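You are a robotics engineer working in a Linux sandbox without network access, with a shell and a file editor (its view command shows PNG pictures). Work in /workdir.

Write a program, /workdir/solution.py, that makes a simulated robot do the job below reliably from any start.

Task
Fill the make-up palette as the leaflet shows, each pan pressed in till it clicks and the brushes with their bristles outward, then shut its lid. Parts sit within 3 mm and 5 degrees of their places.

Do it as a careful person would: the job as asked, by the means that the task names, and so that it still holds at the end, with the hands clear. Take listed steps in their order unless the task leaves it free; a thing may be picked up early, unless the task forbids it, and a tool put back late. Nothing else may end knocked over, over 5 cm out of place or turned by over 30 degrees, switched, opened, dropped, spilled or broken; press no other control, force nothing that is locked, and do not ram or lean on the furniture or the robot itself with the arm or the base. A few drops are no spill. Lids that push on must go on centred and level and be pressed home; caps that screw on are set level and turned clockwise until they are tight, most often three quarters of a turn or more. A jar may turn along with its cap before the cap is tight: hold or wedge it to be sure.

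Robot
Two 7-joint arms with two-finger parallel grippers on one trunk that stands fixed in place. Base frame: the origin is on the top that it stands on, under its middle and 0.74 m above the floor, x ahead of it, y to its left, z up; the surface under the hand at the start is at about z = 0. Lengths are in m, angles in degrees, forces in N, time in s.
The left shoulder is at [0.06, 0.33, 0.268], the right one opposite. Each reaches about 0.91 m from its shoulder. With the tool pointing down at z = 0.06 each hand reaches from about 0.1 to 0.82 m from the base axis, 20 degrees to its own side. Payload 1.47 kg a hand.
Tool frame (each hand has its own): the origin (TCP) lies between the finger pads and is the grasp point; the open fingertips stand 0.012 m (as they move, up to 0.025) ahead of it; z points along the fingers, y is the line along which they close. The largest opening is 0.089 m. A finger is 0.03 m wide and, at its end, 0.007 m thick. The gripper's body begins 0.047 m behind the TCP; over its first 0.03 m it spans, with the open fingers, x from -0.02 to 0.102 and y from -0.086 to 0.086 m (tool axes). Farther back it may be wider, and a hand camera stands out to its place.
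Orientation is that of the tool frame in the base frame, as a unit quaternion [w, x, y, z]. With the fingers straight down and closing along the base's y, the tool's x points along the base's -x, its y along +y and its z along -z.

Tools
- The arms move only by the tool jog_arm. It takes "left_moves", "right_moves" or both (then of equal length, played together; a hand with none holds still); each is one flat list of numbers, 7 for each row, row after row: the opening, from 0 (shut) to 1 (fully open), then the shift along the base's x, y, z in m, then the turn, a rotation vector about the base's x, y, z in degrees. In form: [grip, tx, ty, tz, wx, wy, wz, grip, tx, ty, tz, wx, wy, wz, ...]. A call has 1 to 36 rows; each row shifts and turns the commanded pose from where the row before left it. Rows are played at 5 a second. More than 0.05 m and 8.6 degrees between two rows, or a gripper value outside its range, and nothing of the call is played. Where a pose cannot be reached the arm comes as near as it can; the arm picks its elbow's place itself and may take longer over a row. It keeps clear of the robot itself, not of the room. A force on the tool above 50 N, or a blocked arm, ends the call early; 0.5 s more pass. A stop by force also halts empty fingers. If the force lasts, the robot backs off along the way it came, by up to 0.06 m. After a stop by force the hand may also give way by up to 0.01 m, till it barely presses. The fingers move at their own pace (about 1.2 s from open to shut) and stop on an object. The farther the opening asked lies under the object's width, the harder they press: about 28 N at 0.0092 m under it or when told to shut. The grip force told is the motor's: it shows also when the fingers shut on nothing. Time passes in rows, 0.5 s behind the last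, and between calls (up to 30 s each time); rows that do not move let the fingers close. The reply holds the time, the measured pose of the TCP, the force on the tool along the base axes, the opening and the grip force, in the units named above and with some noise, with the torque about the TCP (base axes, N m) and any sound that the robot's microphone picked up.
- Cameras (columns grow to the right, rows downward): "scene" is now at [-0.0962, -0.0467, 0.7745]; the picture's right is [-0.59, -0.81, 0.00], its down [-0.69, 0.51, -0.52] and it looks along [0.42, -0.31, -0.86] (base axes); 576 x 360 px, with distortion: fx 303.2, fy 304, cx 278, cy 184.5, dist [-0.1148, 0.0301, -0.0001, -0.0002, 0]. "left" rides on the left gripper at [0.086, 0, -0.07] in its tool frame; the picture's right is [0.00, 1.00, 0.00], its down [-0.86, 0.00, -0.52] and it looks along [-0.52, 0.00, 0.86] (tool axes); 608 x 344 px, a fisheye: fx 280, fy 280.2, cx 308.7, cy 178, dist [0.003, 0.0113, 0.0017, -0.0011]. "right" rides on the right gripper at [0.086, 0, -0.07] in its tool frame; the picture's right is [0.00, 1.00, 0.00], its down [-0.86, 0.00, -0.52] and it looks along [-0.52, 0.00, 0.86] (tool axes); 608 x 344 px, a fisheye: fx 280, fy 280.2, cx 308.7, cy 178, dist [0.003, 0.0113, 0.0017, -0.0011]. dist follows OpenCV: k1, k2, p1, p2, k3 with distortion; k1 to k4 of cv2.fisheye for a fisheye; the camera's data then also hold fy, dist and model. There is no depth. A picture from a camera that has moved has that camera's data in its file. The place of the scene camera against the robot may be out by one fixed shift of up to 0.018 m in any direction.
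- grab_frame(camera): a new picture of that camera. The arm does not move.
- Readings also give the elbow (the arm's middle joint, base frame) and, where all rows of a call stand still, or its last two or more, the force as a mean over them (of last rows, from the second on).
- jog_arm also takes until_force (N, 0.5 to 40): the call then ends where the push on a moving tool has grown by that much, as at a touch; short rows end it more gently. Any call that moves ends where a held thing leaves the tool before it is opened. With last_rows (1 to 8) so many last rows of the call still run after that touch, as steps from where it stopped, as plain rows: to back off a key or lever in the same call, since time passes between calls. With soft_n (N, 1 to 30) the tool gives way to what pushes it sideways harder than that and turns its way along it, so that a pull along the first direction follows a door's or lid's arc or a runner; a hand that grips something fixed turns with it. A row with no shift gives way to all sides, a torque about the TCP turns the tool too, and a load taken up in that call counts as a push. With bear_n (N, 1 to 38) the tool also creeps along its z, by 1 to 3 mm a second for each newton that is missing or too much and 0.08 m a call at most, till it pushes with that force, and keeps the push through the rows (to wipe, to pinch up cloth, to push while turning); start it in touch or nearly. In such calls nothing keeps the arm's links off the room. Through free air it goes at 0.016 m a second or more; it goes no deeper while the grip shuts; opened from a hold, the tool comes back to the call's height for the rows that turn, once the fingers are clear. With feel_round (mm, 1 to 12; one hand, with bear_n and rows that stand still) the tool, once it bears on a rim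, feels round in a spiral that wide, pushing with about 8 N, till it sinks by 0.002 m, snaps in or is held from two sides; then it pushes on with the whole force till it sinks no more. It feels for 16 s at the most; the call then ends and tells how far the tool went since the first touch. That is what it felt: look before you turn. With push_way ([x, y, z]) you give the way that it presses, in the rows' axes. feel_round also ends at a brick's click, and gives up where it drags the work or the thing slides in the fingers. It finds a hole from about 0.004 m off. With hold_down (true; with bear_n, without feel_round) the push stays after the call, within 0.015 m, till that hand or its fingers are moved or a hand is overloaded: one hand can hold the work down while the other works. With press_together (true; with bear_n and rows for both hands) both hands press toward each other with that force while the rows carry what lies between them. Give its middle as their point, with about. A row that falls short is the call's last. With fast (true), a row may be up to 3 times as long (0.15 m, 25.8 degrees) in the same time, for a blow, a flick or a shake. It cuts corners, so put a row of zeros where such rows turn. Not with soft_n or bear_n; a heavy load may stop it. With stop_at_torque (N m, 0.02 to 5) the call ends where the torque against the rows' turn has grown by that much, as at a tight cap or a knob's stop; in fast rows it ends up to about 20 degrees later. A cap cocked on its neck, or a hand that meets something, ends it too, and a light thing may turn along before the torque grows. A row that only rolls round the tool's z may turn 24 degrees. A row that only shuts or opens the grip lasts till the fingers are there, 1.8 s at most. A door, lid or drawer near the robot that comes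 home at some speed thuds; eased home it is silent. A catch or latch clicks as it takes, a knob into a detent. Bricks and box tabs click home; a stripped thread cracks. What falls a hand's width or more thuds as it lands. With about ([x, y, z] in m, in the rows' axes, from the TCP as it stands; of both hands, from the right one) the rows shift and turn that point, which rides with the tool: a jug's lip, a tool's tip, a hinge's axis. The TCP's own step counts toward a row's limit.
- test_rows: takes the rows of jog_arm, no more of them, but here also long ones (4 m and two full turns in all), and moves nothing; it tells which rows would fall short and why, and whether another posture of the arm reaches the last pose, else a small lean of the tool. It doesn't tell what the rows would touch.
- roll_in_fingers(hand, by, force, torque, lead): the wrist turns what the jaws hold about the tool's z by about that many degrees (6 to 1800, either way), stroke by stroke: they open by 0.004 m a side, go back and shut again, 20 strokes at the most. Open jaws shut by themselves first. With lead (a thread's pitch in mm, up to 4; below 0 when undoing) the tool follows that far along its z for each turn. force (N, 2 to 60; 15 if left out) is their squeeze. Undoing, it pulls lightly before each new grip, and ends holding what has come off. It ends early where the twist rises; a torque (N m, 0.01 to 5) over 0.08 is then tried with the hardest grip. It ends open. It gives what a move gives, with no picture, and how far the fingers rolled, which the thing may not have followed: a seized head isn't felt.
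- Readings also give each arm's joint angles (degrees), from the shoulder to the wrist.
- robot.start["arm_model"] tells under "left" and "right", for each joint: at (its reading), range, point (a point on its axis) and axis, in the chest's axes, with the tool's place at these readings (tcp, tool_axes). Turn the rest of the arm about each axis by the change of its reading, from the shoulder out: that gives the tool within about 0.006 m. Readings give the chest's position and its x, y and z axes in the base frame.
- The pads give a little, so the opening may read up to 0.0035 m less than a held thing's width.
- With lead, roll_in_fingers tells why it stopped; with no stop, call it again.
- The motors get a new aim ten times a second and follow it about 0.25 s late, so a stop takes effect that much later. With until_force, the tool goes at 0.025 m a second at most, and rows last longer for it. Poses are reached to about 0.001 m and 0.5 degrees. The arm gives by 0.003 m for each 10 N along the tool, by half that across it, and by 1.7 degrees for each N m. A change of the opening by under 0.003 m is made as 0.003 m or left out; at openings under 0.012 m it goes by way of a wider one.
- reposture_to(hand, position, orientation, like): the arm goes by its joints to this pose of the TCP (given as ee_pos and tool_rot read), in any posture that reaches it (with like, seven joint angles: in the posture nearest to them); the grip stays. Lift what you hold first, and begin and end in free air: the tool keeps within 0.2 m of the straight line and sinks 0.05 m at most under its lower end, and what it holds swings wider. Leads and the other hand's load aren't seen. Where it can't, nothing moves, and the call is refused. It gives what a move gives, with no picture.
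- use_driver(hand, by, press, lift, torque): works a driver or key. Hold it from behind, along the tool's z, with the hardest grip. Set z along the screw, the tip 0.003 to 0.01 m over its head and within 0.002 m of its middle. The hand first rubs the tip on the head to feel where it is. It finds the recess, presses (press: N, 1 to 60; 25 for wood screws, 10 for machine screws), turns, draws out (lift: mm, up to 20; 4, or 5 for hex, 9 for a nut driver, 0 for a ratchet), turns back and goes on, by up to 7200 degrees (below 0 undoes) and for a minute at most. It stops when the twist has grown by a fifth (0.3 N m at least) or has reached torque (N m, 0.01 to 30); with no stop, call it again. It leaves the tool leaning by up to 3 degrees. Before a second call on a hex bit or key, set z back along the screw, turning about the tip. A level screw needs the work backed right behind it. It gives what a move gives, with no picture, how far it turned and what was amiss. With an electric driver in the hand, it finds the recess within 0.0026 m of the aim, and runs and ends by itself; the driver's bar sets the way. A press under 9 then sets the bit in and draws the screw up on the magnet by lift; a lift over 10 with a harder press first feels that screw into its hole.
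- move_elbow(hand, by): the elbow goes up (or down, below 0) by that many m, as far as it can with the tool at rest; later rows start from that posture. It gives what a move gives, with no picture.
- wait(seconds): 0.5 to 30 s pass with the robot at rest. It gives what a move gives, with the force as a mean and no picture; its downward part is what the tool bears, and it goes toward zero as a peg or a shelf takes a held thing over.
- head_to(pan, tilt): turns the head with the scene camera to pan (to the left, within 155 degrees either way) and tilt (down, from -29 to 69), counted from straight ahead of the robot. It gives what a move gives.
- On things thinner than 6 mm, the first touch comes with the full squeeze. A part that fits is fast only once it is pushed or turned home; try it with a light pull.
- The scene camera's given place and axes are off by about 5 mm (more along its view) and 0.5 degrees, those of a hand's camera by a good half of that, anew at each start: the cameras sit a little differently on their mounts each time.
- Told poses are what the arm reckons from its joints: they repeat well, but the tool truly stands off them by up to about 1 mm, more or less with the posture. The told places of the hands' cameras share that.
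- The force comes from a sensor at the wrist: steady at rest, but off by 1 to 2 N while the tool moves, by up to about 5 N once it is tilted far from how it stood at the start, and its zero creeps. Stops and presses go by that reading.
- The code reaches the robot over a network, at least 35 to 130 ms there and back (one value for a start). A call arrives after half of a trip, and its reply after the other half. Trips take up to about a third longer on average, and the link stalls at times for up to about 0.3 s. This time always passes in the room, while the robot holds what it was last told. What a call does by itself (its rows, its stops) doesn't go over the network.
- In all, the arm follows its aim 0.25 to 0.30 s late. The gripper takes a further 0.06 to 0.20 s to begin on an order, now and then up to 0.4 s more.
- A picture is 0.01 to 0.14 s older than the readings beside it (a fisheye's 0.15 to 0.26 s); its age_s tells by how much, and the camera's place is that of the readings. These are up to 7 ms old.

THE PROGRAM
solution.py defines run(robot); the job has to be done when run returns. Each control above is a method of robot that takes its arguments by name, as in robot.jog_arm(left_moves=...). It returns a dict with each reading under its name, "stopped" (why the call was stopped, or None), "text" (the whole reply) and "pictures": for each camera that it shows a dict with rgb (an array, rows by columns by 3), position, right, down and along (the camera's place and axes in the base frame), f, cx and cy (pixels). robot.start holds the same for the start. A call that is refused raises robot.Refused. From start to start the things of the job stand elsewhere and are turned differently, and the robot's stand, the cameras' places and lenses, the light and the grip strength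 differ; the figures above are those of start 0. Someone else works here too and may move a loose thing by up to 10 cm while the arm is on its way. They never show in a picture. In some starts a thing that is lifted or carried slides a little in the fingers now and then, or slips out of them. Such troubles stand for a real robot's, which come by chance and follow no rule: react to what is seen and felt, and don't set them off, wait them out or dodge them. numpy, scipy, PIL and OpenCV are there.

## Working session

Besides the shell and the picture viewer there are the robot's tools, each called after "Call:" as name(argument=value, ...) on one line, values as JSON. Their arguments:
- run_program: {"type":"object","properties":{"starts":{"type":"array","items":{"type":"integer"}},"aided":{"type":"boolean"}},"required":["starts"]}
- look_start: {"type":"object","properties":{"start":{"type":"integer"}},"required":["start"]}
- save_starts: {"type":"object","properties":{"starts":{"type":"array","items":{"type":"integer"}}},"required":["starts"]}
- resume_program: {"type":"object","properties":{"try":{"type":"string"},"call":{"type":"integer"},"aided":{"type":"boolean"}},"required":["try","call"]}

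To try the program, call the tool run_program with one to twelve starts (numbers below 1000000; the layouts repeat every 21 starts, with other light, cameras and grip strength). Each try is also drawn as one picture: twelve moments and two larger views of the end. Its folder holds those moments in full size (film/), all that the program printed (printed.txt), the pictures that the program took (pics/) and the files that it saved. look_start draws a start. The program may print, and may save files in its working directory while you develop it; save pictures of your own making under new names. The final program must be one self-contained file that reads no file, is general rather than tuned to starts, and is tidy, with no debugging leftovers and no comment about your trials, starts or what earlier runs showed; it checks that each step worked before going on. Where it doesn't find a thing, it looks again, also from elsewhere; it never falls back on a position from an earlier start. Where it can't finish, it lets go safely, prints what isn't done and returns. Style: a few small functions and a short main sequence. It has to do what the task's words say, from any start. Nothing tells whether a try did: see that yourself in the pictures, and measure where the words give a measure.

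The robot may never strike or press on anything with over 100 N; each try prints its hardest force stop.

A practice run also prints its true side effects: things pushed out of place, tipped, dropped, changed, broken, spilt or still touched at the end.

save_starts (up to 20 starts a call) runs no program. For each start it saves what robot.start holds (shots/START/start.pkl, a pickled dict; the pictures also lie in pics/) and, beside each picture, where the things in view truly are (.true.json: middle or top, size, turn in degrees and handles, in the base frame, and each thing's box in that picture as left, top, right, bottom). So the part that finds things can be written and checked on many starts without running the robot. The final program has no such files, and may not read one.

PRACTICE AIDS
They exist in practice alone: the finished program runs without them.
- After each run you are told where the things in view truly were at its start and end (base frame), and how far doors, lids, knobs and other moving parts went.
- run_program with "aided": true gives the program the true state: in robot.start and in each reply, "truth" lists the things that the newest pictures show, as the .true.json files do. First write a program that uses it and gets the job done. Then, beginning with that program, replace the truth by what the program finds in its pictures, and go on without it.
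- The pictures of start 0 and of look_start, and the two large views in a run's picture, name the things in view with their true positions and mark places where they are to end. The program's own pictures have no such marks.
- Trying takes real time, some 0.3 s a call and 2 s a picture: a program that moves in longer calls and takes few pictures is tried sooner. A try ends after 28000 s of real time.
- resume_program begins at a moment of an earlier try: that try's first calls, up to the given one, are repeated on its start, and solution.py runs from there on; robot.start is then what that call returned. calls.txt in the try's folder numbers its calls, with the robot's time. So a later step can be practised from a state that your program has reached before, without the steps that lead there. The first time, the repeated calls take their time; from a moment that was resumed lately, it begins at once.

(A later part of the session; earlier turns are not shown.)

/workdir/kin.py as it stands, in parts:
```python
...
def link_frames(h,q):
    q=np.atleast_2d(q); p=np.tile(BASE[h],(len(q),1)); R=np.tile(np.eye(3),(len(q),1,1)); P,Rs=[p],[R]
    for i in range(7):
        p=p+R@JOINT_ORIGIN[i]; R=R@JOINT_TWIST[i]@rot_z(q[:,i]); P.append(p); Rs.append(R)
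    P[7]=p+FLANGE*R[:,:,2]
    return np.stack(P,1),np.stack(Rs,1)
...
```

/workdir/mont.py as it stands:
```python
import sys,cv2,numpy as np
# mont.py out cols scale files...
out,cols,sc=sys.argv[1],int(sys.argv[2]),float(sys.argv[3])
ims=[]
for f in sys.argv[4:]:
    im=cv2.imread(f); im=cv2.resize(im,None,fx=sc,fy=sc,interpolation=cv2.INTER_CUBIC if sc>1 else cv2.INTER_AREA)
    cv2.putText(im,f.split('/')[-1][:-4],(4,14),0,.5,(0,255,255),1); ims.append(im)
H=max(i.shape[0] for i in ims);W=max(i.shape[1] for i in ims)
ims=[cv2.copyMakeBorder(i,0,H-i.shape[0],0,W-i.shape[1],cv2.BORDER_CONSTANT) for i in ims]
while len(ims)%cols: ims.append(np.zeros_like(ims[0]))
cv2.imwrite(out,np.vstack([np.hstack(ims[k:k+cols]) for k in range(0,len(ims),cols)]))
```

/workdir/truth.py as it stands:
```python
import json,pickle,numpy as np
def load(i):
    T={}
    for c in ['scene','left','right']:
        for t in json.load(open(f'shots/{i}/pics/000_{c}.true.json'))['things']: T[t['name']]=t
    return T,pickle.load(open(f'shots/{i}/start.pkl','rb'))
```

View /workdir/pics/lay.png

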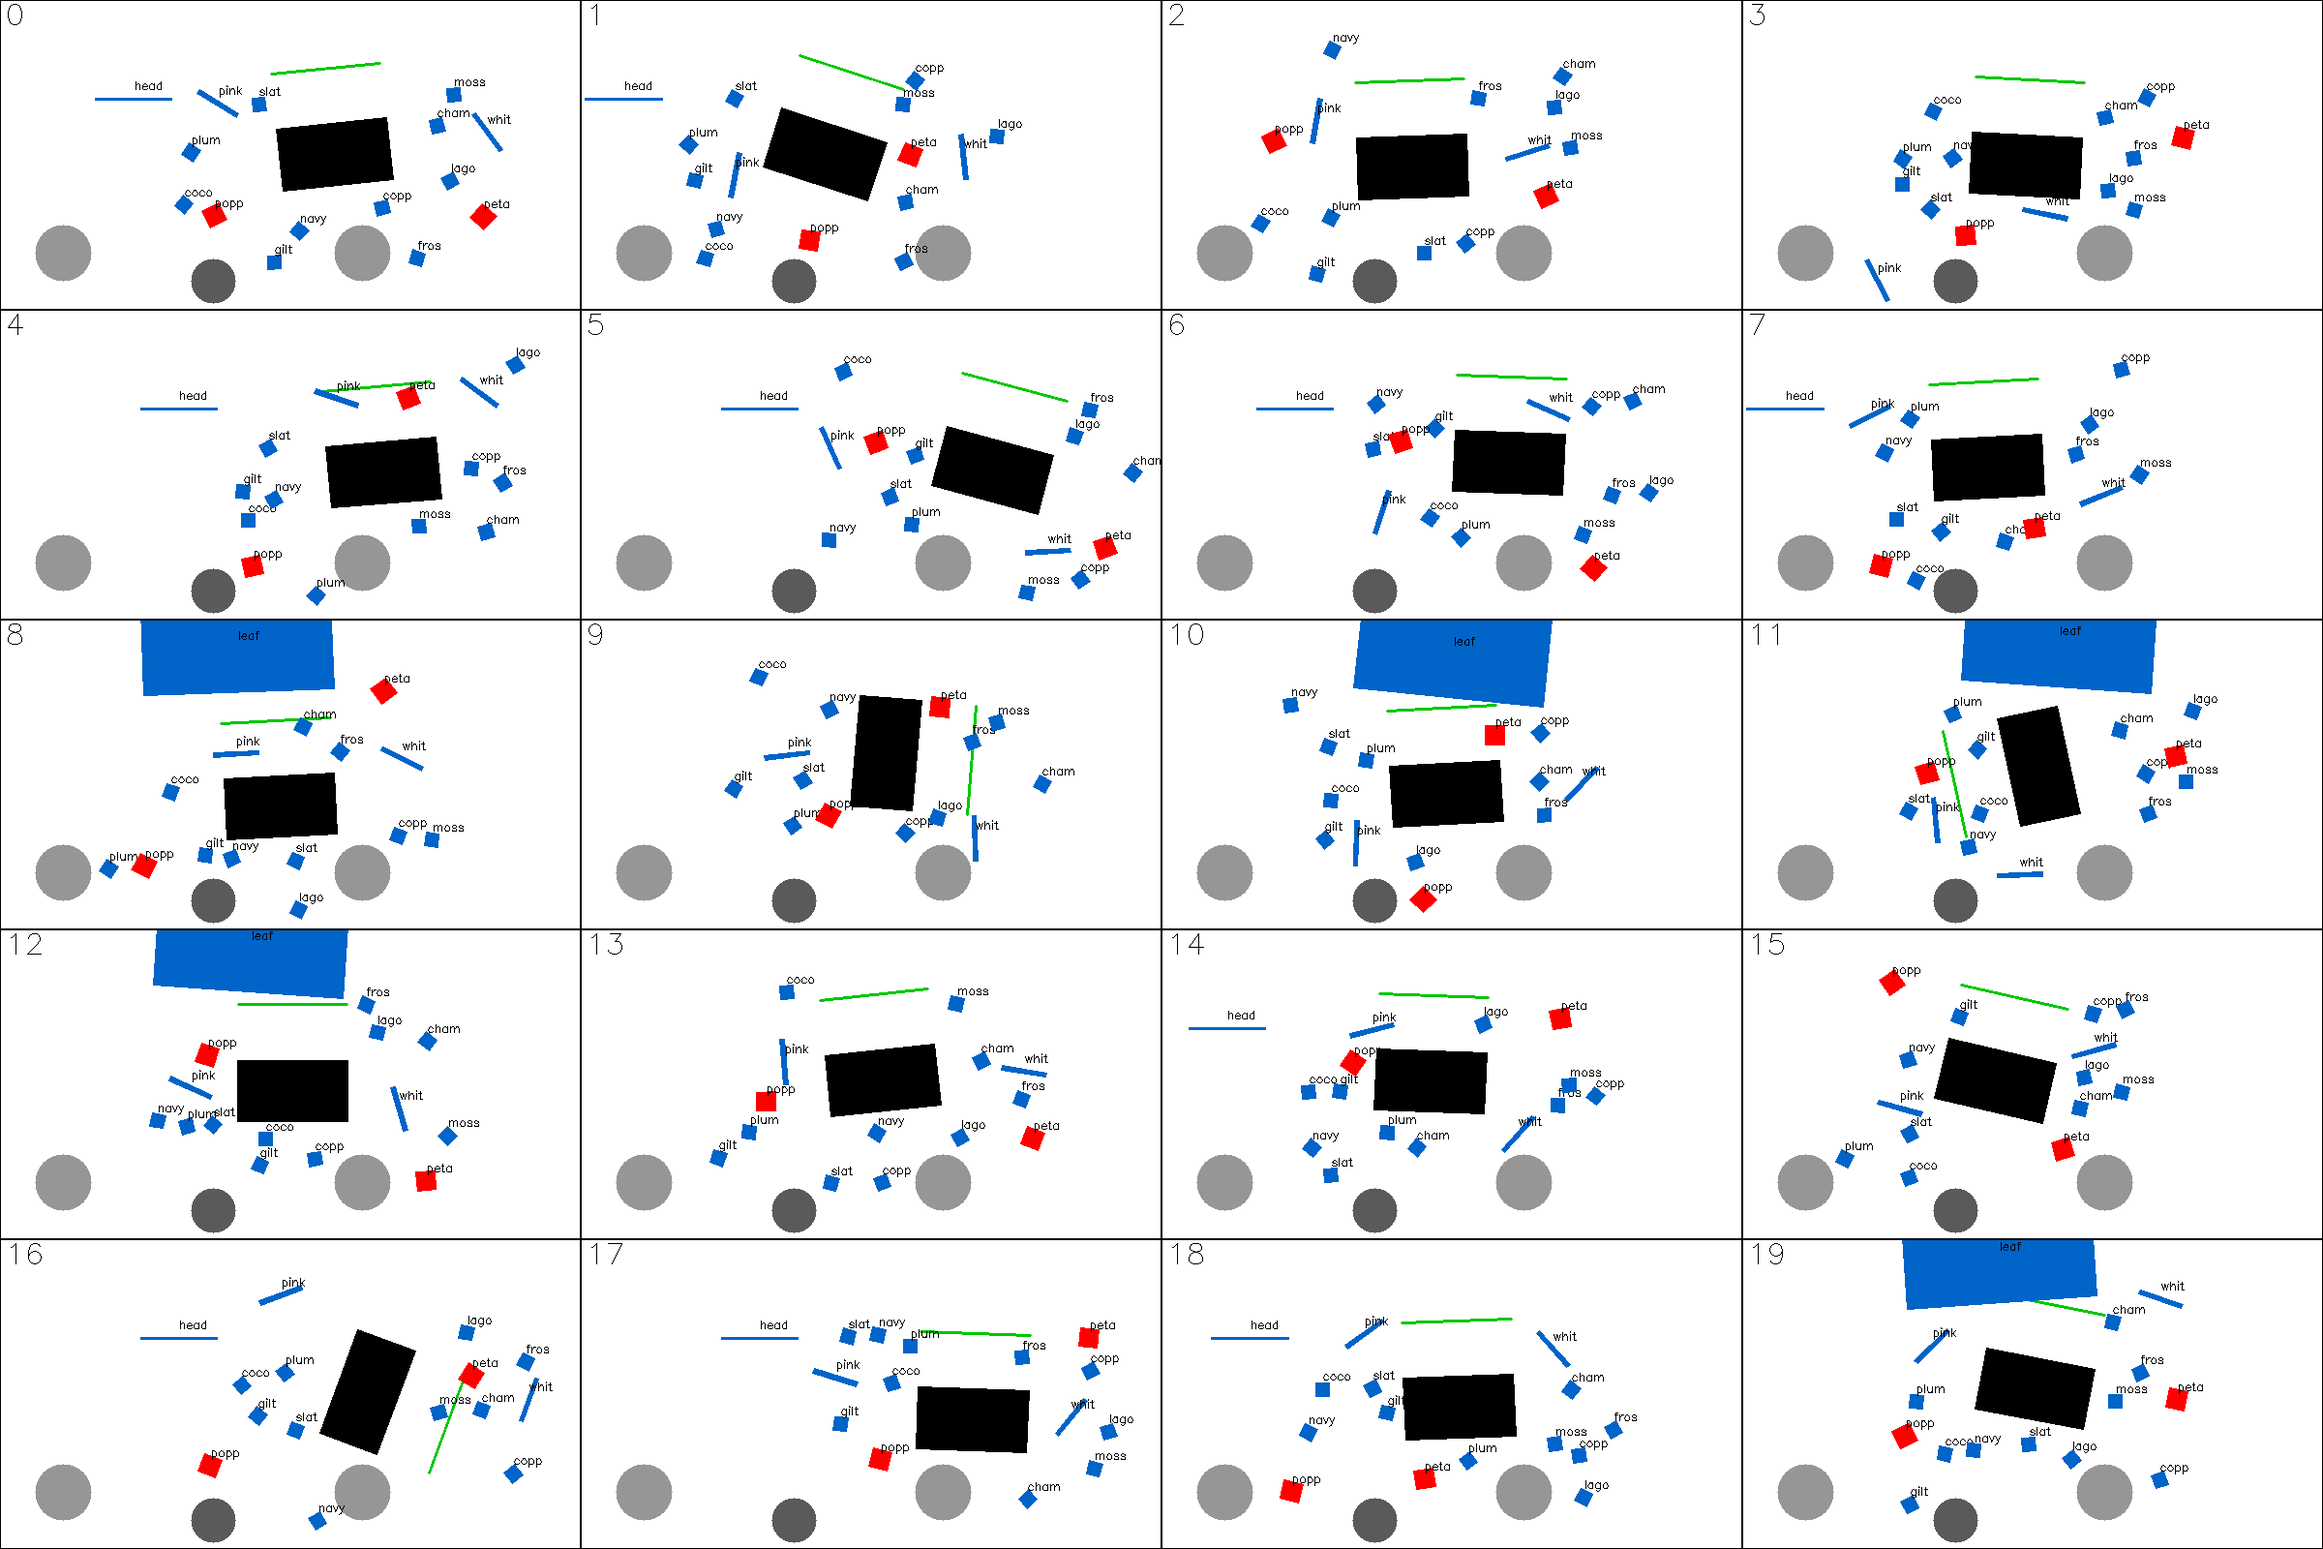

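View /workdir/runs/010_start1/film.png

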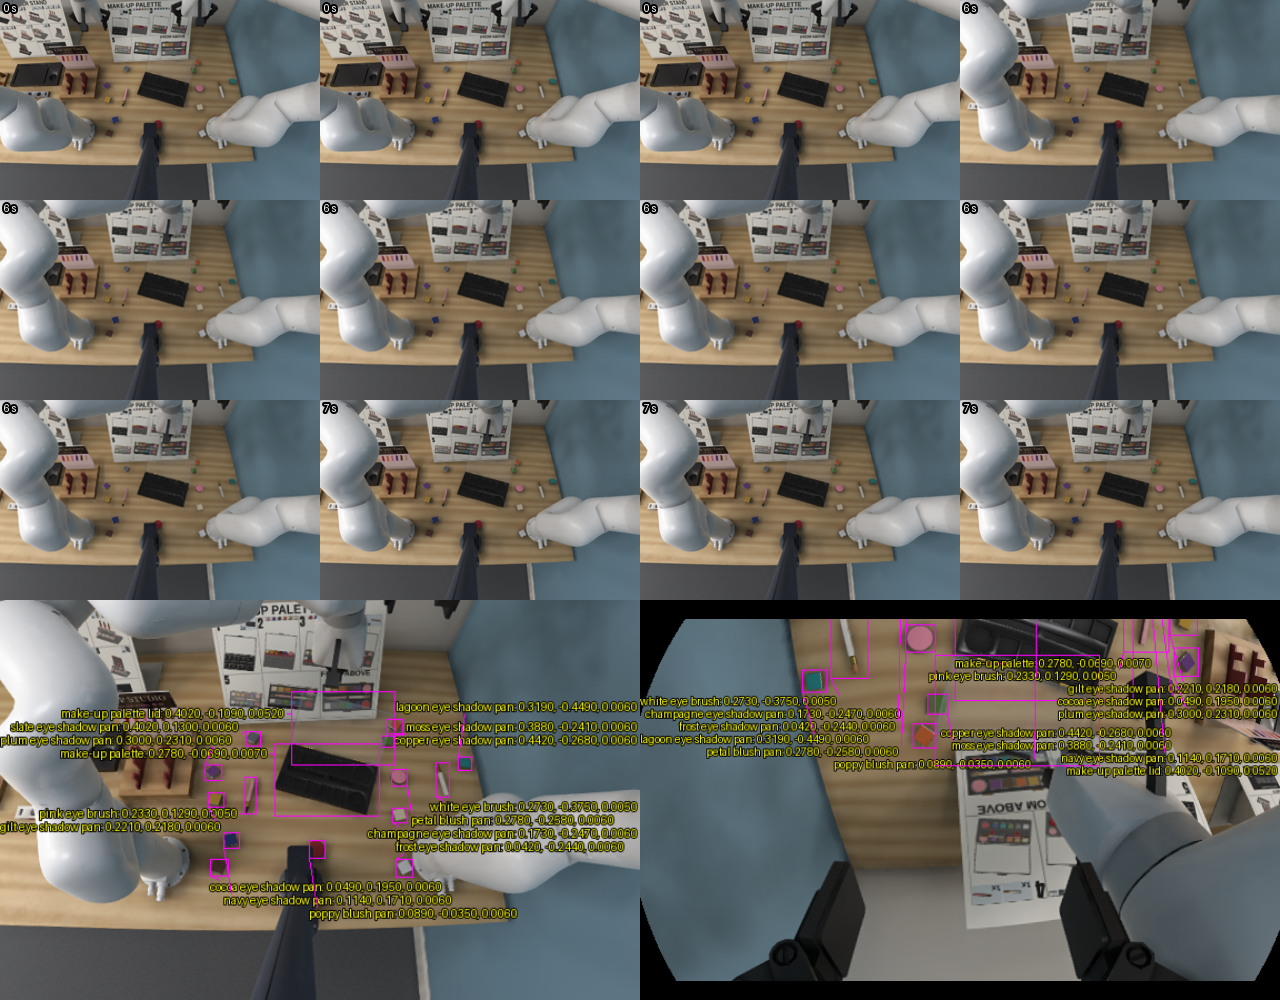

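```bash
cd /workdir; python3 - <<'E'
from kin import *
import pickle
p,rd,tr=pickle.load(open('runs/010_start1/a0.pkl','rb'))
for k,v in rd.items():
    if k!='text': print(k,v)
for q in ([20,-30,0,90,0,120,-152],[27,-22,-5,73,-1,94,-152]):
    P,R=link_frames('right',np.radians(q)); print(np.round(P[0],3), np.round(R[0,7],2))
E
ls runs/010_start1/film; python3 mont.py pics/m.png 2 1.3 runs/010_start1/film/11_7s.png runs/010_start1/pics/000_scene.png runs/010_start1/a0.png runs/010_start1/pics/000_right.png
```

```text
stopped None
clock 5.9
left_ee_pos [0.4176, -0.0809, 0.2246]
left_tool_rot [-0.002, 0.095, 0.995, -0.001]
left_force [0.0, 0.3, -0.2]
left_moment [-0.05, -0.02, -0.02]
left_width 0.0
left_gripper_force 23.1
left_joint angles [69.3, 15.7, -23.1, 99.1, 6.8, 66.7, -146.7]
left_elbow [0.124, 0.22, 0.537]
left hand out of reach, approached as far as the arm can row 6 (row 6: the arm would meet the other arm; short by 0.042 m and 2.0 degrees)
right_ee_pos [0.3901, -0.2025, 0.4168]
right_tool_rot [-0.001, 0.034, 0.999, 0.008]
right_force [-0.1, 0.1, 0.0]
right_moment [-0.03, -0.01, 0.01]
right_width 0.0887
right_gripper_force 0.0
right_joint angles [27.2, -21.6, -5.0, 107.1, -0.9, 94.2, -153.7]
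right_elbow [0.009, -0.361, 0.5599]
left joints allow a turn about the tool's z of [30.0, -300.0]
chest position [-0.0001, 0.0, 0.268]
chest axes [[1.0, -0.0001, 0.0], [0.0001, 1.0, 0.0], [0.0, 0.0, 1.0]]
head pan, tilt [-0.9, 68.2]
hardest press of base, trunk or arm so far 53 N
stops so far 1
truth [{'name': 'make-up palette', 'centre': [0.278, -0.069, 0.007], 'size': [0.244, 0.136, 0.013], 'yaw': -108.0, 'tilt': 0, 'foot_top_z': [0.0, 0.013]}, {'name': 'pink eye brush', 'centre': [0.233, 0.129, 0.005], 'size': [0.1, 0.01, 0.01], 'yaw': 169.0, 'tilt': 0, 'foot_top_z': [0.0, 0.01]}, {'name': 'white eye brush', 'centre': [0.273, -0.375, 0.005], 'size': [0.1, 0.01, 0.01], 'yaw': 6.0, 'tilt': 0, 'foot_top_z': [0.0, 0.01]}, {'name': 'champagne eye shadow pan', 'centre': [0.173, -0.247, 0.006], 'size': [0.03, 0.03, 0.012], 'yaw': -168.0, 'tilt': 0, 'foot_top_z': [0.0, 0.012]}, {'name': 'gilt eye shadow pan', 'centre': [0.221, 0.218, 0.006], 'size': [0.03, 0.03, 0.012], 'yaw': -13.0, 'tilt': 0, 'foot_top_z': [0.0, 0.012]}, {'name': 'copper eye shadow pan', 'centre': [0.442, -0.268, 0.006], 'size': [0.03, 0.03, 0.012], 'yaw': -40.0, 'tilt': 0, 'foot_top_z': [0.0, 0.012]}, {'name': 'cocoa eye shadow pan', 'centre': [0.049, 0.195, 0.006], 'size': [0.03, 0.03, 0.012], 'yaw': -109.0, 'tilt': 0, 'foot_top_z': [0.0, 0.012]}, {'name': 'plum eye shadow pan', 'centre': [0.3, 0.231, 0.006], 'size': [0.03, 0.03, 0.012], 'yaw': -43.0, 'tilt': 0, 'foot_top_z': [0.0, 0.012]}, {'name': 'frost eye shadow pan', 'centre': [0.042, -0.244, 0.006], 'size': [0.03, 0.03, 0.012], 'yaw': 26.0, 'tilt': 0, 'foot_top_z': [0.0, 0.012]}, {'name': 'slate eye shadow pan', 'centre': [0.402, 0.13, 0.006], 'size': [0.03, 0.03, 0.012], 'yaw': 61.0, 'tilt': 0, 'foot_top_z': [0.0, 0.012]}, {'name': 'moss eye shadow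 pan', 'centre': [0.388, -0.241, 0.006], 'size': [0.03, 0.03, 0.012], 'yaw': -4.0, 'tilt': 0, 'foot_top_z': [0.0, 0.012]}, {'name': 'lagoon eye shadow pan', 'centre': [0.319, -0.449, 0.006], 'size': [0.03, 0.03, 0.012], 'yaw': 176.0, 'tilt': 0, 'foot_top_z': [0.0, 0.012]}, {'name': 'navy eye shadow pan', 'centre': [0.114, 0.171, 0.006], 'size': [0.03, 0.03, 0.012], 'yaw': 15.0, 'tilt': 0, 'foot_top_z': [0.0, 0.012]}, {'name': 'petal blush pan', 'centre': [0.278, -0.258, 0.006], 'size': [0.042, 0.042, 0.012], 'yaw': 158.0, 'tilt': 0, 'foot_top_z': [0.0, 0.012]}, {'name': 'poppy blush pan', 'centre': [0.089, -0.035, 0.006], 'size': [0.042, 0.042, 0.012], 'yaw': -8.0, 'tilt': 0, 'foot_top_z': [0.0, 0.012]}, {'name': 'make-up palette lid', 'centre': [0.402, -0.109, 0.052], 'handles': [[0.454, -0.126, 0.099]], 'moves': 'turns', 'axis': [0.3, 0.95, 0.0], 'pivot': [0.344, -0.09, 0.013], 'now': 140.0, 'shut_open': [0.0, 140.0]}]
[[ 0.06  -0.33   0.   ]
 [ 0.06  -0.33   0.268]
 [ 0.06  -0.33   0.268]
 [-0.078 -0.38   0.522]
 [-0.035 -0.365  0.548]
 [ 0.207 -0.276  0.786]
 [ 0.207 -0.276  0.786]
 [ 0.279 -0.25   0.54 ]] [[-0.99  0.14 -0.  ]
 [ 0.14  0.99  0.  ]
 [ 0.    0.   -1.  ]]
[[ 0.06  -0.33   0.   ]
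 [ 0.06  -0.33   0.268]
 [ 0.06  -0.33   0.268]
 [-0.038 -0.38   0.54 ]
 [ 0.007 -0.362  0.559]
 [ 0.318 -0.238  0.666]
 [ 0.318 -0.238  0.666]
 [ 0.391 -0.204  0.42 ]] [[-0.99  0.1   0.01]
 [ 0.1   0.99  0.02]
 [-0.01  0.02 -1.  ]]
00_0s.png
01_0s.png
02_0s.png
03_6s.png
04_6s.png
05_6s.png
06_6s.png
07_6s.png
08_6s.png
09_7s.png
10_7s.png
11_7s.png
```

View /workdir/pics/m.png

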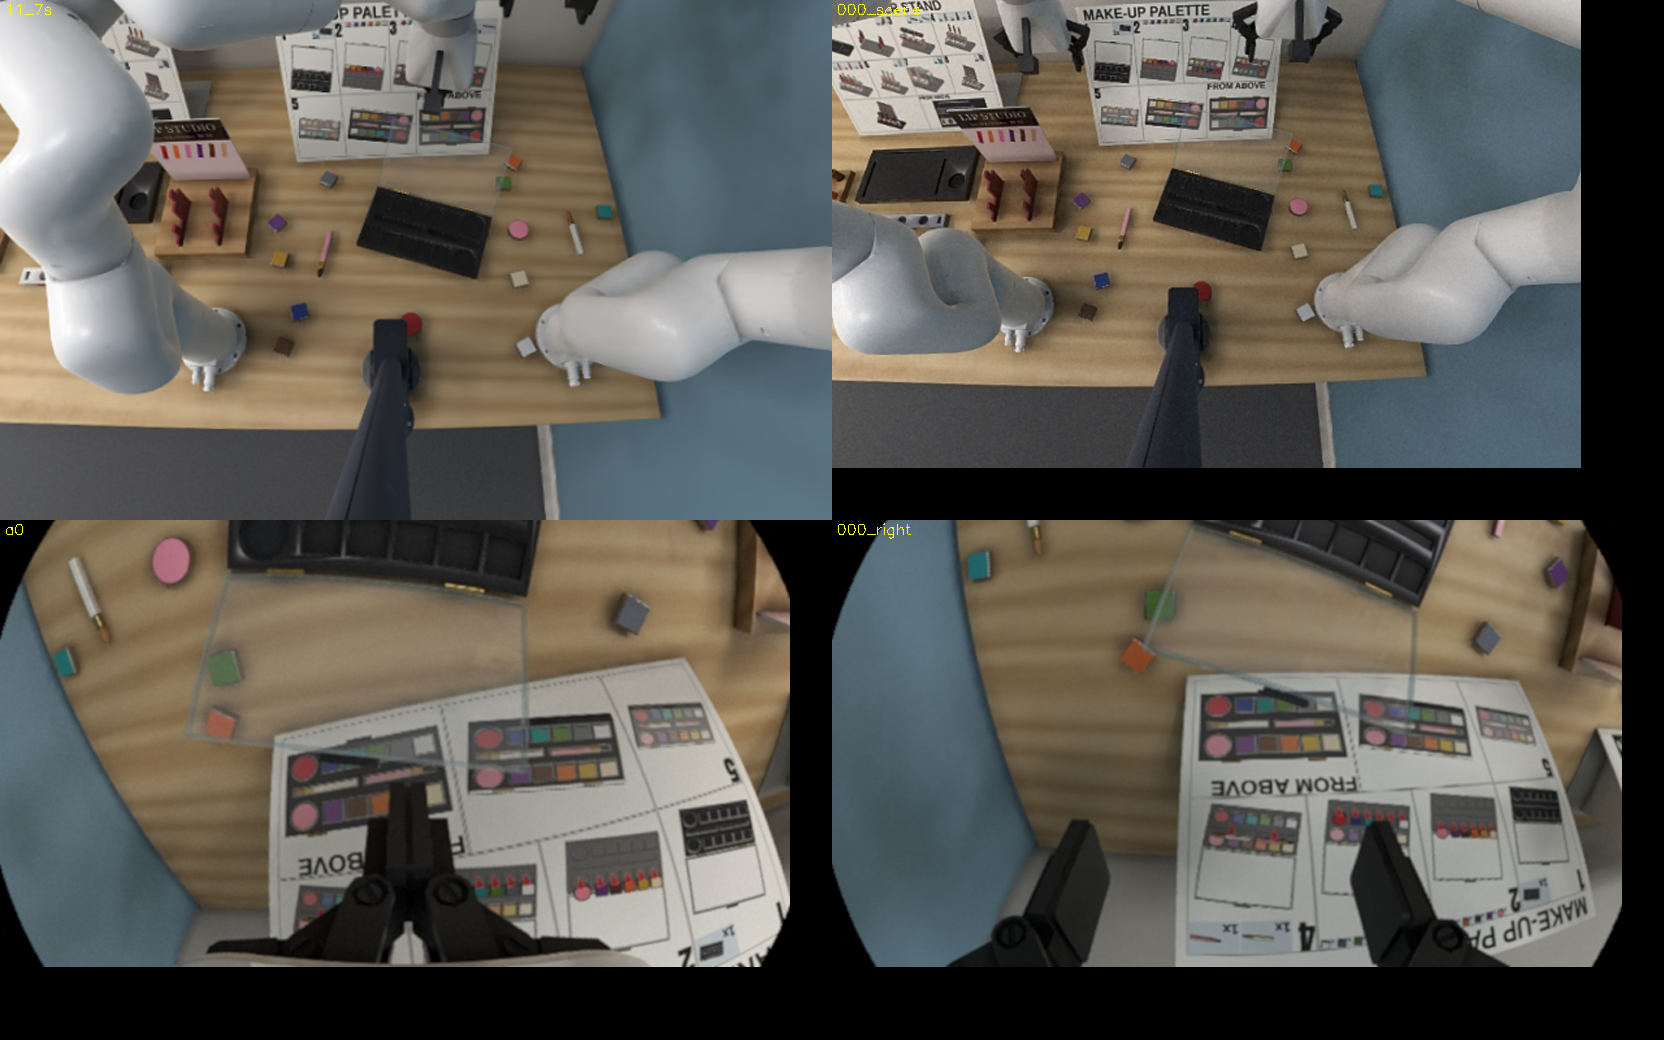

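```bash
cd /workdir; ls runs/009_start1/*.png | tr '\n' ' '; python3 mont.py pics/m.png 3 1 runs/009_start1/gilt_{1,2,3,4,5,6}.png runs/004_start1/c_{0,2,5}.png; sed -n '/^def run/,$p' runs/009_start1/solution.py | head -50
```

```text
runs/009_start1/film.png runs/009_start1/gilt_1.png runs/009_start1/gilt_2.png runs/009_start1/gilt_3.png runs/009_start1/gilt_4.png runs/009_start1/gilt_5.png runs/009_start1/gilt_6.png runs/009_start1/pink_1.png runs/009_start1/pink_2.png runs/009_start1/pink_3.png runs/009_start1/pink_4.png runs/009_start1/pink_5.png runs/009_start1/pink_6.png runs/009_start1/slate_1.png runs/009_start1/slate_2.png runs/009_start1/slate_3.png runs/009_start1/slate_4.png runs/009_start1/slate_5.png runs/009_start1/slate_6.png def run(robot):
    global VERB; VERB=False
    a=Arm(robot); h='left'
    a.move('right',[0.36,-0.3,0.45])
    P=np.array([0.278,-0.069,0]); ya=-108; an=np.radians(ya);u=np.array([np.cos(an),np.sin(an),0]);v=np.array([-u[1],u[0],0]); Z=np.array([0,0,1.])
    a.move(h,[.35,.1,.25],Rdown(30))
    for name,c,yaw,well,g in [('slate',[0.402,0.13],61,(-0.0627,-0.040),.55),('gilt',[0.221,0.218],77,(-0.0627,0.040),.55),('navy',[0.114,0.171],105,(0.044,-0.040),.55),('pink',[0.233,0.129],169,(-0.0575,0),.35)]:
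        c=np.array([*c,0])
        if name=='navy': continue
        a.move(h,c+Z*0.15,Rdown(yaw),g); 
        go(a,h,c+Z*0.06); shot(a,h,name+'_1')
        go(a,h,c+Z*(0.031 if name!='pink' else .029))
        r=jog(a,h,[[0,0,0,0,0,0,0]]); print('grip',b(r)); 
        a.move(h,c+Z*0.12); shot(a,h,name+'_2'); print(T(a,name))
        w=P+u*well[0]+v*well[1]
        a.move(h,w+Z*0.1,Rdown(72)); go(a,h,w+Z*0.047,Rdown(72)); shot(a,h,name+'_3'); print(T(a,name),w)
        for k in range(16):
            r=jog(a,h,[[0,0,0,-0.001,0,0,0]]); print('ins',b(r))
            if r[h+'_force'][2]>6: break
        shot(a,h,name+'_4'); print(T(a,name),T(a,'make'))
        r=jog(a,h,[[g,0,0,0,0,0,0]]); print('rel',b(r))
        a.move(h,w+Z*0.06); shot(a,h,name+'_5'); print(T(a,name))
        a.move(h,w+Z*0.055,grip=0); jog(a,h,[[0,0,0,0,0,0,0]])
        r=jog(a,h,[[0,0,0,-0.002,0,0,0]]*20,until_force=2); print('touch',b(r))
        for k in range(14):
            r=jog(a,h,[[0,0,0,-0.0015,0,0,0]]); print('press',b(r))
            if r[h+'_force'][2]>25: break
        a.move(h,w+Z*0.12); shot(a,h,name+'_6'); print(T(a,name),T(a,'make'))
```

View /workdir/pics/m.png

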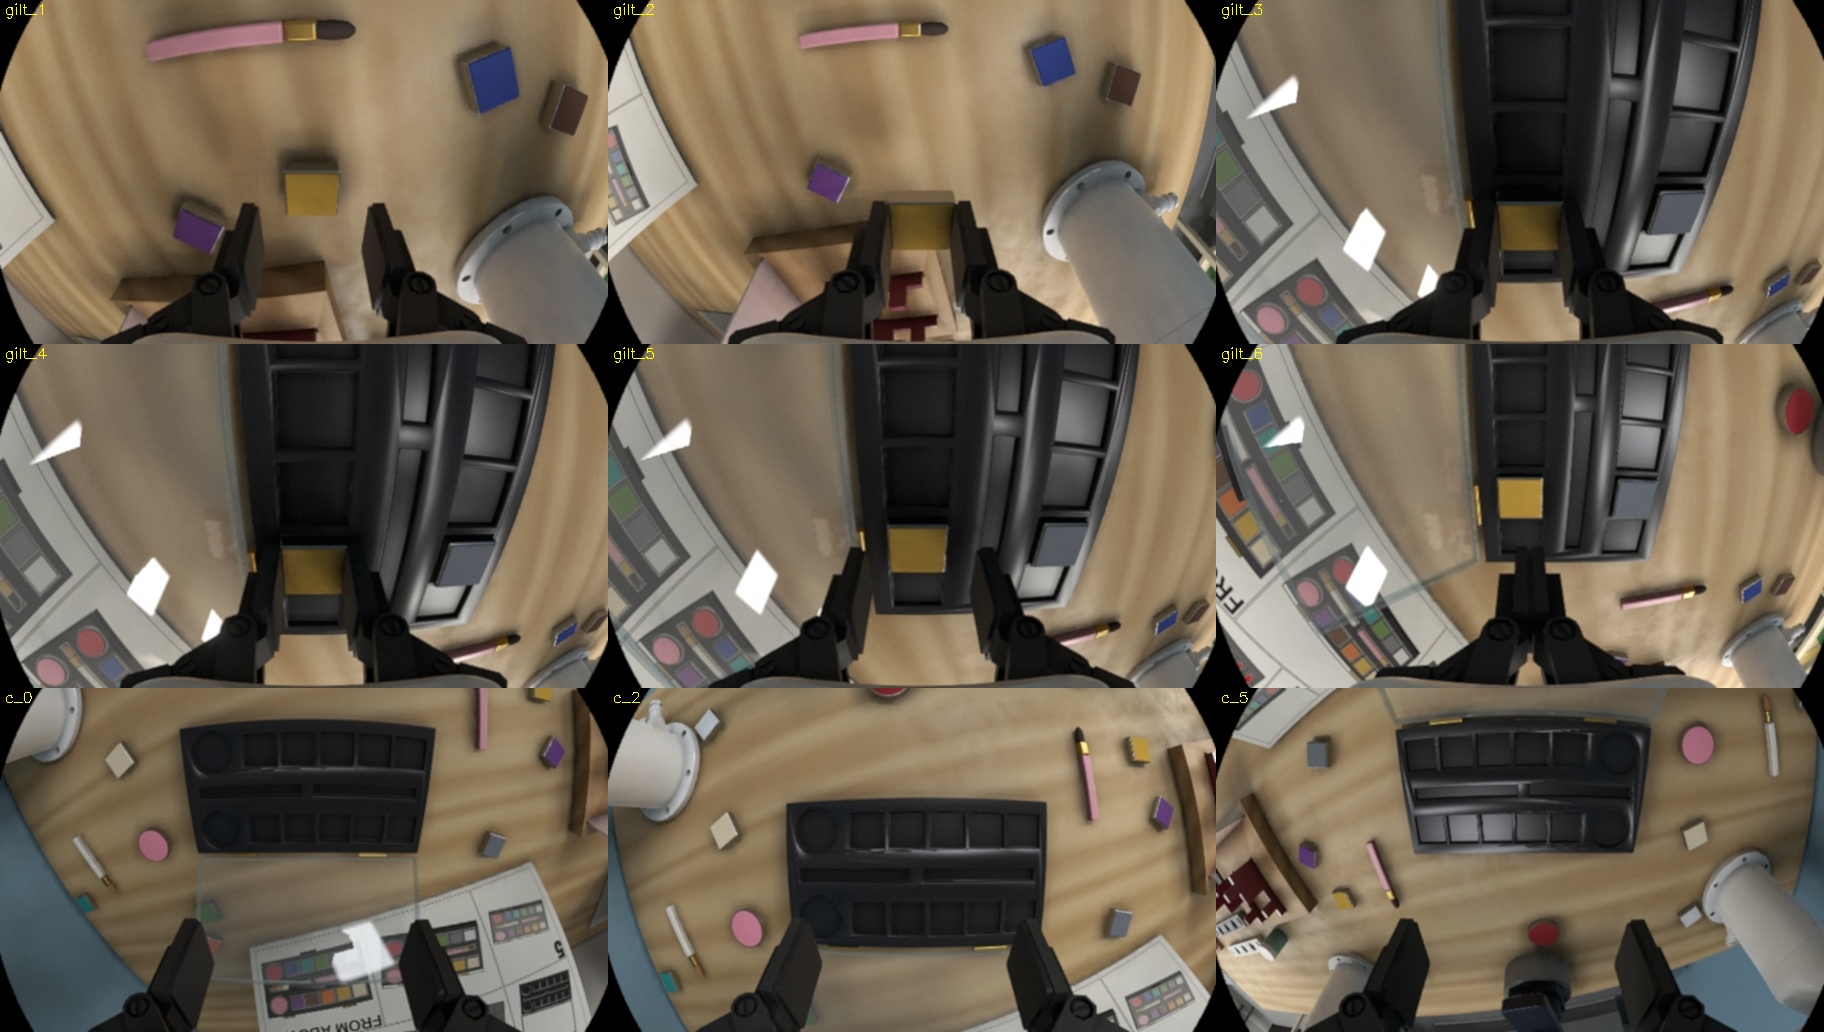

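```bash
mkdir -p /workdir/src && cd /workdir/src && cat > a_head.py <<'E'
"""Fill the make-up palette as its leaflet shows and shut the lid."""
import itertools
from dataclasses import dataclass, replace

import cv2
import numpy as np
from scipy import ndimage
from scipy.optimize import least_squares, linear_sum_assignment
from scipy.spatial.distance import cdist
from scipy.spatial.transform import Rotation

X, Y, Z = np.eye(3)


class Failed(Exception):
    """A step did not work."""


def unit(v):
    return v / np.maximum(np.linalg.norm(v, axis=-1, keepdims=True), 1e-12)


def wrap(angle, period=2 * np.pi):
    return (angle + period / 2) % period - period / 2


def rot_z(angle):
    R = np.zeros(np.shape(angle) + (3, 3))
    R[..., 0, 0] = R[..., 1, 1] = np.cos(angle)
    R[..., 1, 0], R[..., 0, 1], R[..., 2, 2] = np.sin(angle), -np.sin(angle), 1
    return R


def rot(vector):
    return Rotation.from_rotvec(vector).as_matrix()


def tool_axes(yaw, lean=0.0):
    """Fingers down, camera on the side opposite to yaw; a positive lean raises the camera."""
    return rot_z(yaw) @ np.diag([-1.0, 1, -1]) @ rot(lean * Y)

E
cat > b_kin.py <<'E'

# ---------------------------------------------------------------- the robot's build

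HANDS = ('left', 'right')
BASE = {'left': np.array([.06, .33, 0]), 'right': np.array([.06, -.33, 0])}
JOINT_ORIGIN = np.array([(0, 0, .268), (0, 0, 0), (0, -.293, 0), (.0525, 0, 0),
                         (.0775, -.3425, 0), (0, 0, 0), (.076, .097, 0)])
JOINT_TWIST = [rot(np.radians(a) * X) for a in (0, -90, 90, 90, 90, 90, -90)]
JOINT_SIGN = {'left': np.array([-1, 1, -1, -1, -1, 1, -1]), 'right': np.array([1, 1, 1, -1, 1, 1, 1])}
JOINT_ZERO = np.array([0, 0, 0, 180, 0, 0, 0])
JOINT_RANGE = np.radians([(-171, 171), (-112, 114), (-171, 171), (4, 155), (-171, 171), (-90, 172), (-171, 171)])
JOINT_WEIGHT = np.array([1, 1, .8, .8, .5, .5, .2])
FLANGE = .1498
MAX_OPENING = .089
PAD_HALF = .016


def chain(start, end, radius, step=.03):
    """Spheres (x, y, z, radius) along a line."""
    count = int(np.ceil(np.linalg.norm(np.subtract(end, start)) / step)) + 1
    return [(*centre, radius) for centre in np.linspace(start, end, count)]


LINK_SPHERES = [
    chain((0, 0, 0), (0, 0, .16), .056) + chain((-.06, 0, .03), (-.08, 0, .03), .03),
    chain((0, 0, -.1), (0, 0, -.02), .058) + chain((0, -.01, 0), (0, .04, 0), .06),
    chain((0, 0, .04), (0, 0, .075), .056) + chain((0, -.03, .072), (0, -.1, .065), .05)
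    + chain((0, -.12, .04), (0, -.17, 0), .052),
    chain((0, 0, -.11), (.03, 0, -.04), .052) + chain((.0525, 0, 0), (.0525, -.03, 0), .054),
    chain((0, 0, .03), (0, 0, .065), .054) + chain((.02, -.015, .065), (.0775, -.06, .06), .048)
    + chain((.0775, -.08, .045), (.0775, -.15, 0), .048),
    chain((0, 0, -.18), (0, 0, -.12), .045) + chain((0, .02, -.1), (0, .06, -.05), .04)
    + chain((0, .06, -.025), (0, .06, 0), .04),
    chain((0, 0, -.02), (0, 0, .02), .044) + chain((.03, 0, 0), (.076, 0, 0), .044)
    + chain((.076, .03, 0), (.076, .08, 0), .044)]
LINK_OF = np.concatenate([[link] * len(spheres) for link, spheres in enumerate(LINK_SPHERES)])
ARM_SPHERES = np.concatenate(LINK_SPHERES)
MAST_SPHERES = np.array(
    chain((0, 0, .01), (0, 0, .035), .052) + chain((0, 0, .06), (0, 0, .11), .036)
    + chain((-.1, 0, .13), (.035, 0, .13), .034, .02) + chain((-.07, 0, .16), (-.13, 0, .7), .04)
    + chain((-.11, -.03, .76), (-.11, .03, .76), .07))


def fingertip(opening):
    """How far the fingertips stand ahead of the TCP."""
    return np.sqrt(.055 ** 2 - (opening / 2 - .009) ** 2) - .0297


def hand_spheres(opening, load=0.0):
    """The gripper and its camera in the tool frame; load is the length of what it holds."""
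    tip, gap = fingertip(opening), opening / 2
    spheres = [(0, 0, -.15, .042), (-.042, 0, -.1, .024), (.093, 0, -.083, .024),
               (.065, 0, -.105, .018), (.045, 0, -.12, .018)]
    for side in (-1, 1):
        spheres += [(0, side * .02, -.072, .028), (0, side * .012, -.11, .036), (0, side * .035, -.092, .022),
                    (0, side * (gap + .026), tip - .083, .017), (0, side * (gap + .025), tip - .061, .014)]
        for out, back, radius in ((.0035, .0035, .0035), (.0035, .009, .0035), (.0055, .017, .0055),
                                  (.0055, .027, .0055), (.009, .037, .009), (.013, .047, .012)):
            y, x = side * (gap + out), PAD_HALF - radius
            spheres += chain((-x, y, tip - back), (x, y, tip - back), radius, 2 * radius)
    if load:
        spheres += chain((-load / 2, 0, tip), (load / 2, 0, tip), .012, .02)
    return np.array(spheres)


def link_frames(hand, Q):
    """Origins and axes of the base and the seven links for each posture; the last origin is the TCP."""
    Q = np.atleast_2d(Q)
    origins, axes = [np.tile(BASE[hand], (len(Q), 1))], [np.tile(np.eye(3), (len(Q), 1, 1))]
    for joint in range(7):
        origins.append(origins[-1] + axes[-1] @ JOINT_ORIGIN[joint])
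        axes.append(axes[-1] @ JOINT_TWIST[joint] @ rot_z(Q[:, joint]))
    origins[7] = origins[7] + FLANGE * axes[7][:, :, 2]
    return np.stack(origins, 1), np.stack(axes, 1)


def tool_pose(hand, q):
    origins, axes = link_frames(hand, q)
    return origins[0, 7], axes[0, 7]


def body_spheres(hand, Q, gripper):
    """Centres (posture, sphere, xyz), radii and link numbers of the whole arm."""
    origins, axes = link_frames(hand, Q)
    spheres, links = np.vstack([ARM_SPHERES, gripper]), np.r_[LINK_OF, [7] * len(gripper)]
    centres = [origins[:, [link]] + spheres[links == link, :3] @ axes[:, link].swapaxes(1, 2) for link in range(8)]
    return np.concatenate(centres, 1), spheres[:, 3], links


def within_range(Q):
    return ((Q > JOINT_RANGE[:, 0]) & (Q < JOINT_RANGE[:, 1])).all(-1)


def postures(hand, p, R):
    """The postures that put the TCP at a pose, in closed form for a sweep of the last joint."""
    q7 = np.radians(np.arange(-168, 169, 3.0))
    R6 = R @ rot_z(-q7) @ JOINT_TWIST[6].T
    wrist = p - FLANGE * R[:, 2] - R6 @ JOINT_ORIGIN[6] - BASE[hand] - JOINT_ORIGIN[0]
    upper, fore = np.array([.0525, 0, .293]), JOINT_ORIGIN[4]
    a, b = np.linalg.norm(upper), np.linalg.norm(fore)
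    bend = ((wrist ** 2).sum(1) - a * a - b * b) / (2 * a * b)
    q4 = np.pi - np.arccos(np.clip(bend, -1, 1)) - np.arcsin(upper[0] / a) - np.arcsin(fore[0] / b)
    R34 = JOINT_TWIST[3] @ rot_z(q4)
    line, line3, forearm3 = unit(wrist), unit(upper + R34 @ fore), R34 @ -Y
    normal3, axis6 = np.cross(line3, Y), R6[:, :, 2]
    along = (axis6 * line).sum(1)
    across = axis6 - along[:, None] * line
    swing = -(forearm3 * line3).sum(1) * along / ((forearm3 * normal3).sum(1) * np.linalg.norm(across, axis=1) + 1e-12)
    solved, swing, found = (abs(bend) < 1) & (abs(swing) < 1), np.clip(swing, -1, 1)[:, None], []
    for side, flip in itertools.product((1, -1), (0, 1)):
        normal = swing * unit(across) + side * np.sqrt(1 - swing ** 2) * np.cross(line, unit(across))
        R3 = (np.stack([line, normal, np.cross(line, normal)], 2)
              @ np.stack([line3, normal3, np.cross(line3, normal3)], 1))
        M = (R3 @ R34 @ JOINT_TWIST[4]).swapaxes(1, 2) @ R6
        Q = np.stack([wrap(np.arctan2(R3[:, 1, 2], R3[:, 0, 2]) + flip * np.pi),
                      np.arccos(np.clip(R3[:, 2, 2], -1, 1)) * (1 - 2 * flip),
                      wrap(np.arctan2(R3[:, 2, 1], -R3[:, 2, 0]) + flip * np.pi), q4,
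                      np.arctan2(M[:, 0, 2], -M[:, 1, 2]), np.arctan2(M[:, 2, 0], M[:, 2, 1]), q7], 1)
        found.append(Q[solved & within_range(Q)])
    return np.concatenate(found)


def follow(hand, Q, points, R):
    """Postures (point, posture, joint) as the TCP is jogged through points with the least joint motion."""
    track = []
    for point in points:
        for _ in range(2):
            origins, axes = link_frames(hand, Q)
            joints = axes[:, 1:, :, 2]
            jacobian = np.concatenate([np.cross(joints, origins[:, 7:] - origins[:, 1:]), joints], 2).swapaxes(1, 2)
            turn = Rotation.from_matrix(R @ axes[:, 7].swapaxes(1, 2)).as_rotvec()
            Q = Q + (np.linalg.pinv(jacobian) @ np.c_[point - origins[:, 7], turn][..., None])[..., 0]
        track.append(Q)
    return np.array(track)

E
cd /workdir; cat > build.sh <<'E'
#!/bin/sh
# build.sh out files...  : concatenate src parts
out=$1; shift; cat "$@" > $out
E
chmod +x build.sh; cat src/a_head.py src/b_kin.py > lib.py; python3 - <<'E'
from lib import *
from truth import load
def to_q(h,r): return np.radians(JOINT_SIGN[h]*np.array(r)+JOINT_ZERO)
for i in range(20):
    T,d=load(i)
    q=to_q('right',d['right_joint angles']); c,r,l=body_spheres('right',q,hand_spheres(.089))
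    k=np.argmin(c[0,:,1]-r); hd=T.get('header card')
    print(i,np.round(np.degrees(q)).astype(int),'miny %.3f link %d'%((c[0,:,1]-r)[k],l[k]), 'wall',None if hd is None else round(hd['centre'][1]-.86,3), np.round(np.degrees(to_q('left',d['left_joint angles']))).astype(int), d['left_ee_pos'],d['right_ee_pos'])
q=np.radians([27.2,-21.6,-5,72.9,-.9,94.2,-153.7]); c,r,l=body_spheres('right',q,hand_spheres(.089)); print((c[0,:,1]-r).min(), len(r))
ql=to_q('left',[69.3, 15.7, -23.1, 99.1, 6.8, 66.7, -146.7]); c2,r2,l2=body_spheres('left',ql,hand_spheres(0))
D=cdist(c[0],c2[0])-r[:,None]-r2; i,j=np.unravel_index(D.argmin(),D.shape); print(D.min(),l[i],l2[j])
E
```

```text
0 [-53 -20  17  53   6  73 141] miny -0.628 link 7 wall -0.685 [-31  10 -10  90   2  81 138] [0.4628, -0.0105, 0.3229] [0.3732, -0.5408, 0.2857]
1 [  43  -15  -17   60   -5   74 -152] miny -0.473 link 4 wall -0.485 [-63 -14  47  55  11  65 159] [0.4735, 0.2423, 0.2408] [0.4306, -0.1692, 0.2981]
2 [-52 -46  43  53  30  90 161] miny -0.396 link 1 wall None [-44 -17   7  61   2  78 142] [0.3789, 0.0992, 0.321] [0.3818, -0.2617, 0.3201]
3 [-58 -30  41  52  19  76 154] miny -0.466 link 7 wall None [-27   9 -13  76   2  67 139] [0.4626, 0.001, 0.2391] [0.4256, -0.3781, 0.2871]
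4 [-82 -36  -5  47  -3  84  94] miny -0.711 link 7 wall -0.785 [-40  18  -6  88   2  71 134] [0.4578, -0.0678, 0.2451] [0.0658, -0.6235, 0.3265]
5 [-84 -36  -3  50  -2  86  94] miny -0.711 link 7 wall -0.785 [-30  10 -11  82   2  72 138] [0.4627, -0.0122, 0.2705] [0.066, -0.6235, 0.3434]
6 [-65 -24  30  58  12  79 140] miny -0.596 link 7 wall -0.685 [-16  22 -24  98   9  77 140] [0.537, -0.0011, 0.2723] [0.3911, -0.5078, 0.317]
7 [  42  -16  -17   58   -5   73 -153] miny -0.475 link 4 wall -0.485 [-36 -25  16  54   7  79 157] [0.4021, 0.2293, 0.316] [0.4292, -0.1741, 0.2922]
8 [-53 -64  30  25  27  86 140] miny -0.457 link 7 wall None [-31  11 -11  93   2  82 138] [0.4625, -0.0182, 0.3286] [0.2789, -0.3692, 0.2373]
9 [-47 -36  27  48  16  81 153] miny -0.477 link 7 wall None [-29  13 -14  80   3  68 136] [0.4626, -0.0264, 0.2374] [0.3747, -0.3893, 0.3078]
10 [-58 -36  45  51  25  79 156] miny -0.420 link 7 wall None [-61 -20  21  64   7  83 138] [0.3749, 0.1136, 0.3451] [0.4181, -0.3321, 0.2857]
11 [-69 -24  43  65  16  84 150] miny -0.520 link 7 wall None [-26  12 -18  94   4  83 136] [0.4625, -0.026, 0.3301] [0.4411, -0.4329, 0.3396]
12 [-56 -61  27  38  23  95 140] miny -0.453 link 7 wall None [-31  11 -12  84   2  73 137] [0.4622, -0.0218, 0.274] [0.2836, -0.3657, 0.3061]
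13 [-72 -24  45  50  18  69 144] miny -0.551 link 7 wall None [-26  13 -18  92   4  80 135] [0.4619, -0.0303, 0.3098] [0.4242, -0.4635, 0.2505]
14 [  60  -21  -33   56  -12   75 -148] miny -0.511 link 4 wall -0.535 [-37 -25  17  52   7  76 157] [0.4031, 0.2277, 0.297] [0.4229, -0.189, 0.2931]
15 [  28  -18   -6   54   -2   72 -158] miny -0.468 link 4 wall None [-49 -10  21  59   4  68 150] [0.4429, 0.1367, 0.2641] [0.4193, -0.1936, 0.2835]
16 [-85 -37  -3  45  -2  82  93] miny -0.711 link 7 wall -0.785 [-20  15 -20  88   5  74 139] [0.4954, -0.0038, 0.271] [0.0664, -0.6233, 0.3149]
17 [-84 -37  -3  45  -2  81  93] miny -0.711 link 7 wall -0.785 [-45   6  -6  84   1  77 129] [0.3864, -0.0629, 0.3083] [0.0665, -0.6236, 0.3117]
18 [-59 -34  34  56  18  85 148] miny -0.495 link 7 wall -0.585 [-23   5 -14  71   1  66 143] [0.4619, 0.0378, 0.2411] [0.3931, -0.4076, 0.3321]
19 [-58 -41  26  42  17  80 139] miny -0.535 link 7 wall None [-43   2  -5  83   0  81 132] [0.3904, -0.0318, 0.3333] [0.3336, -0.4468, 0.2879]
-0.475144695977324 117
-0.0008267868310491977 7 6
```

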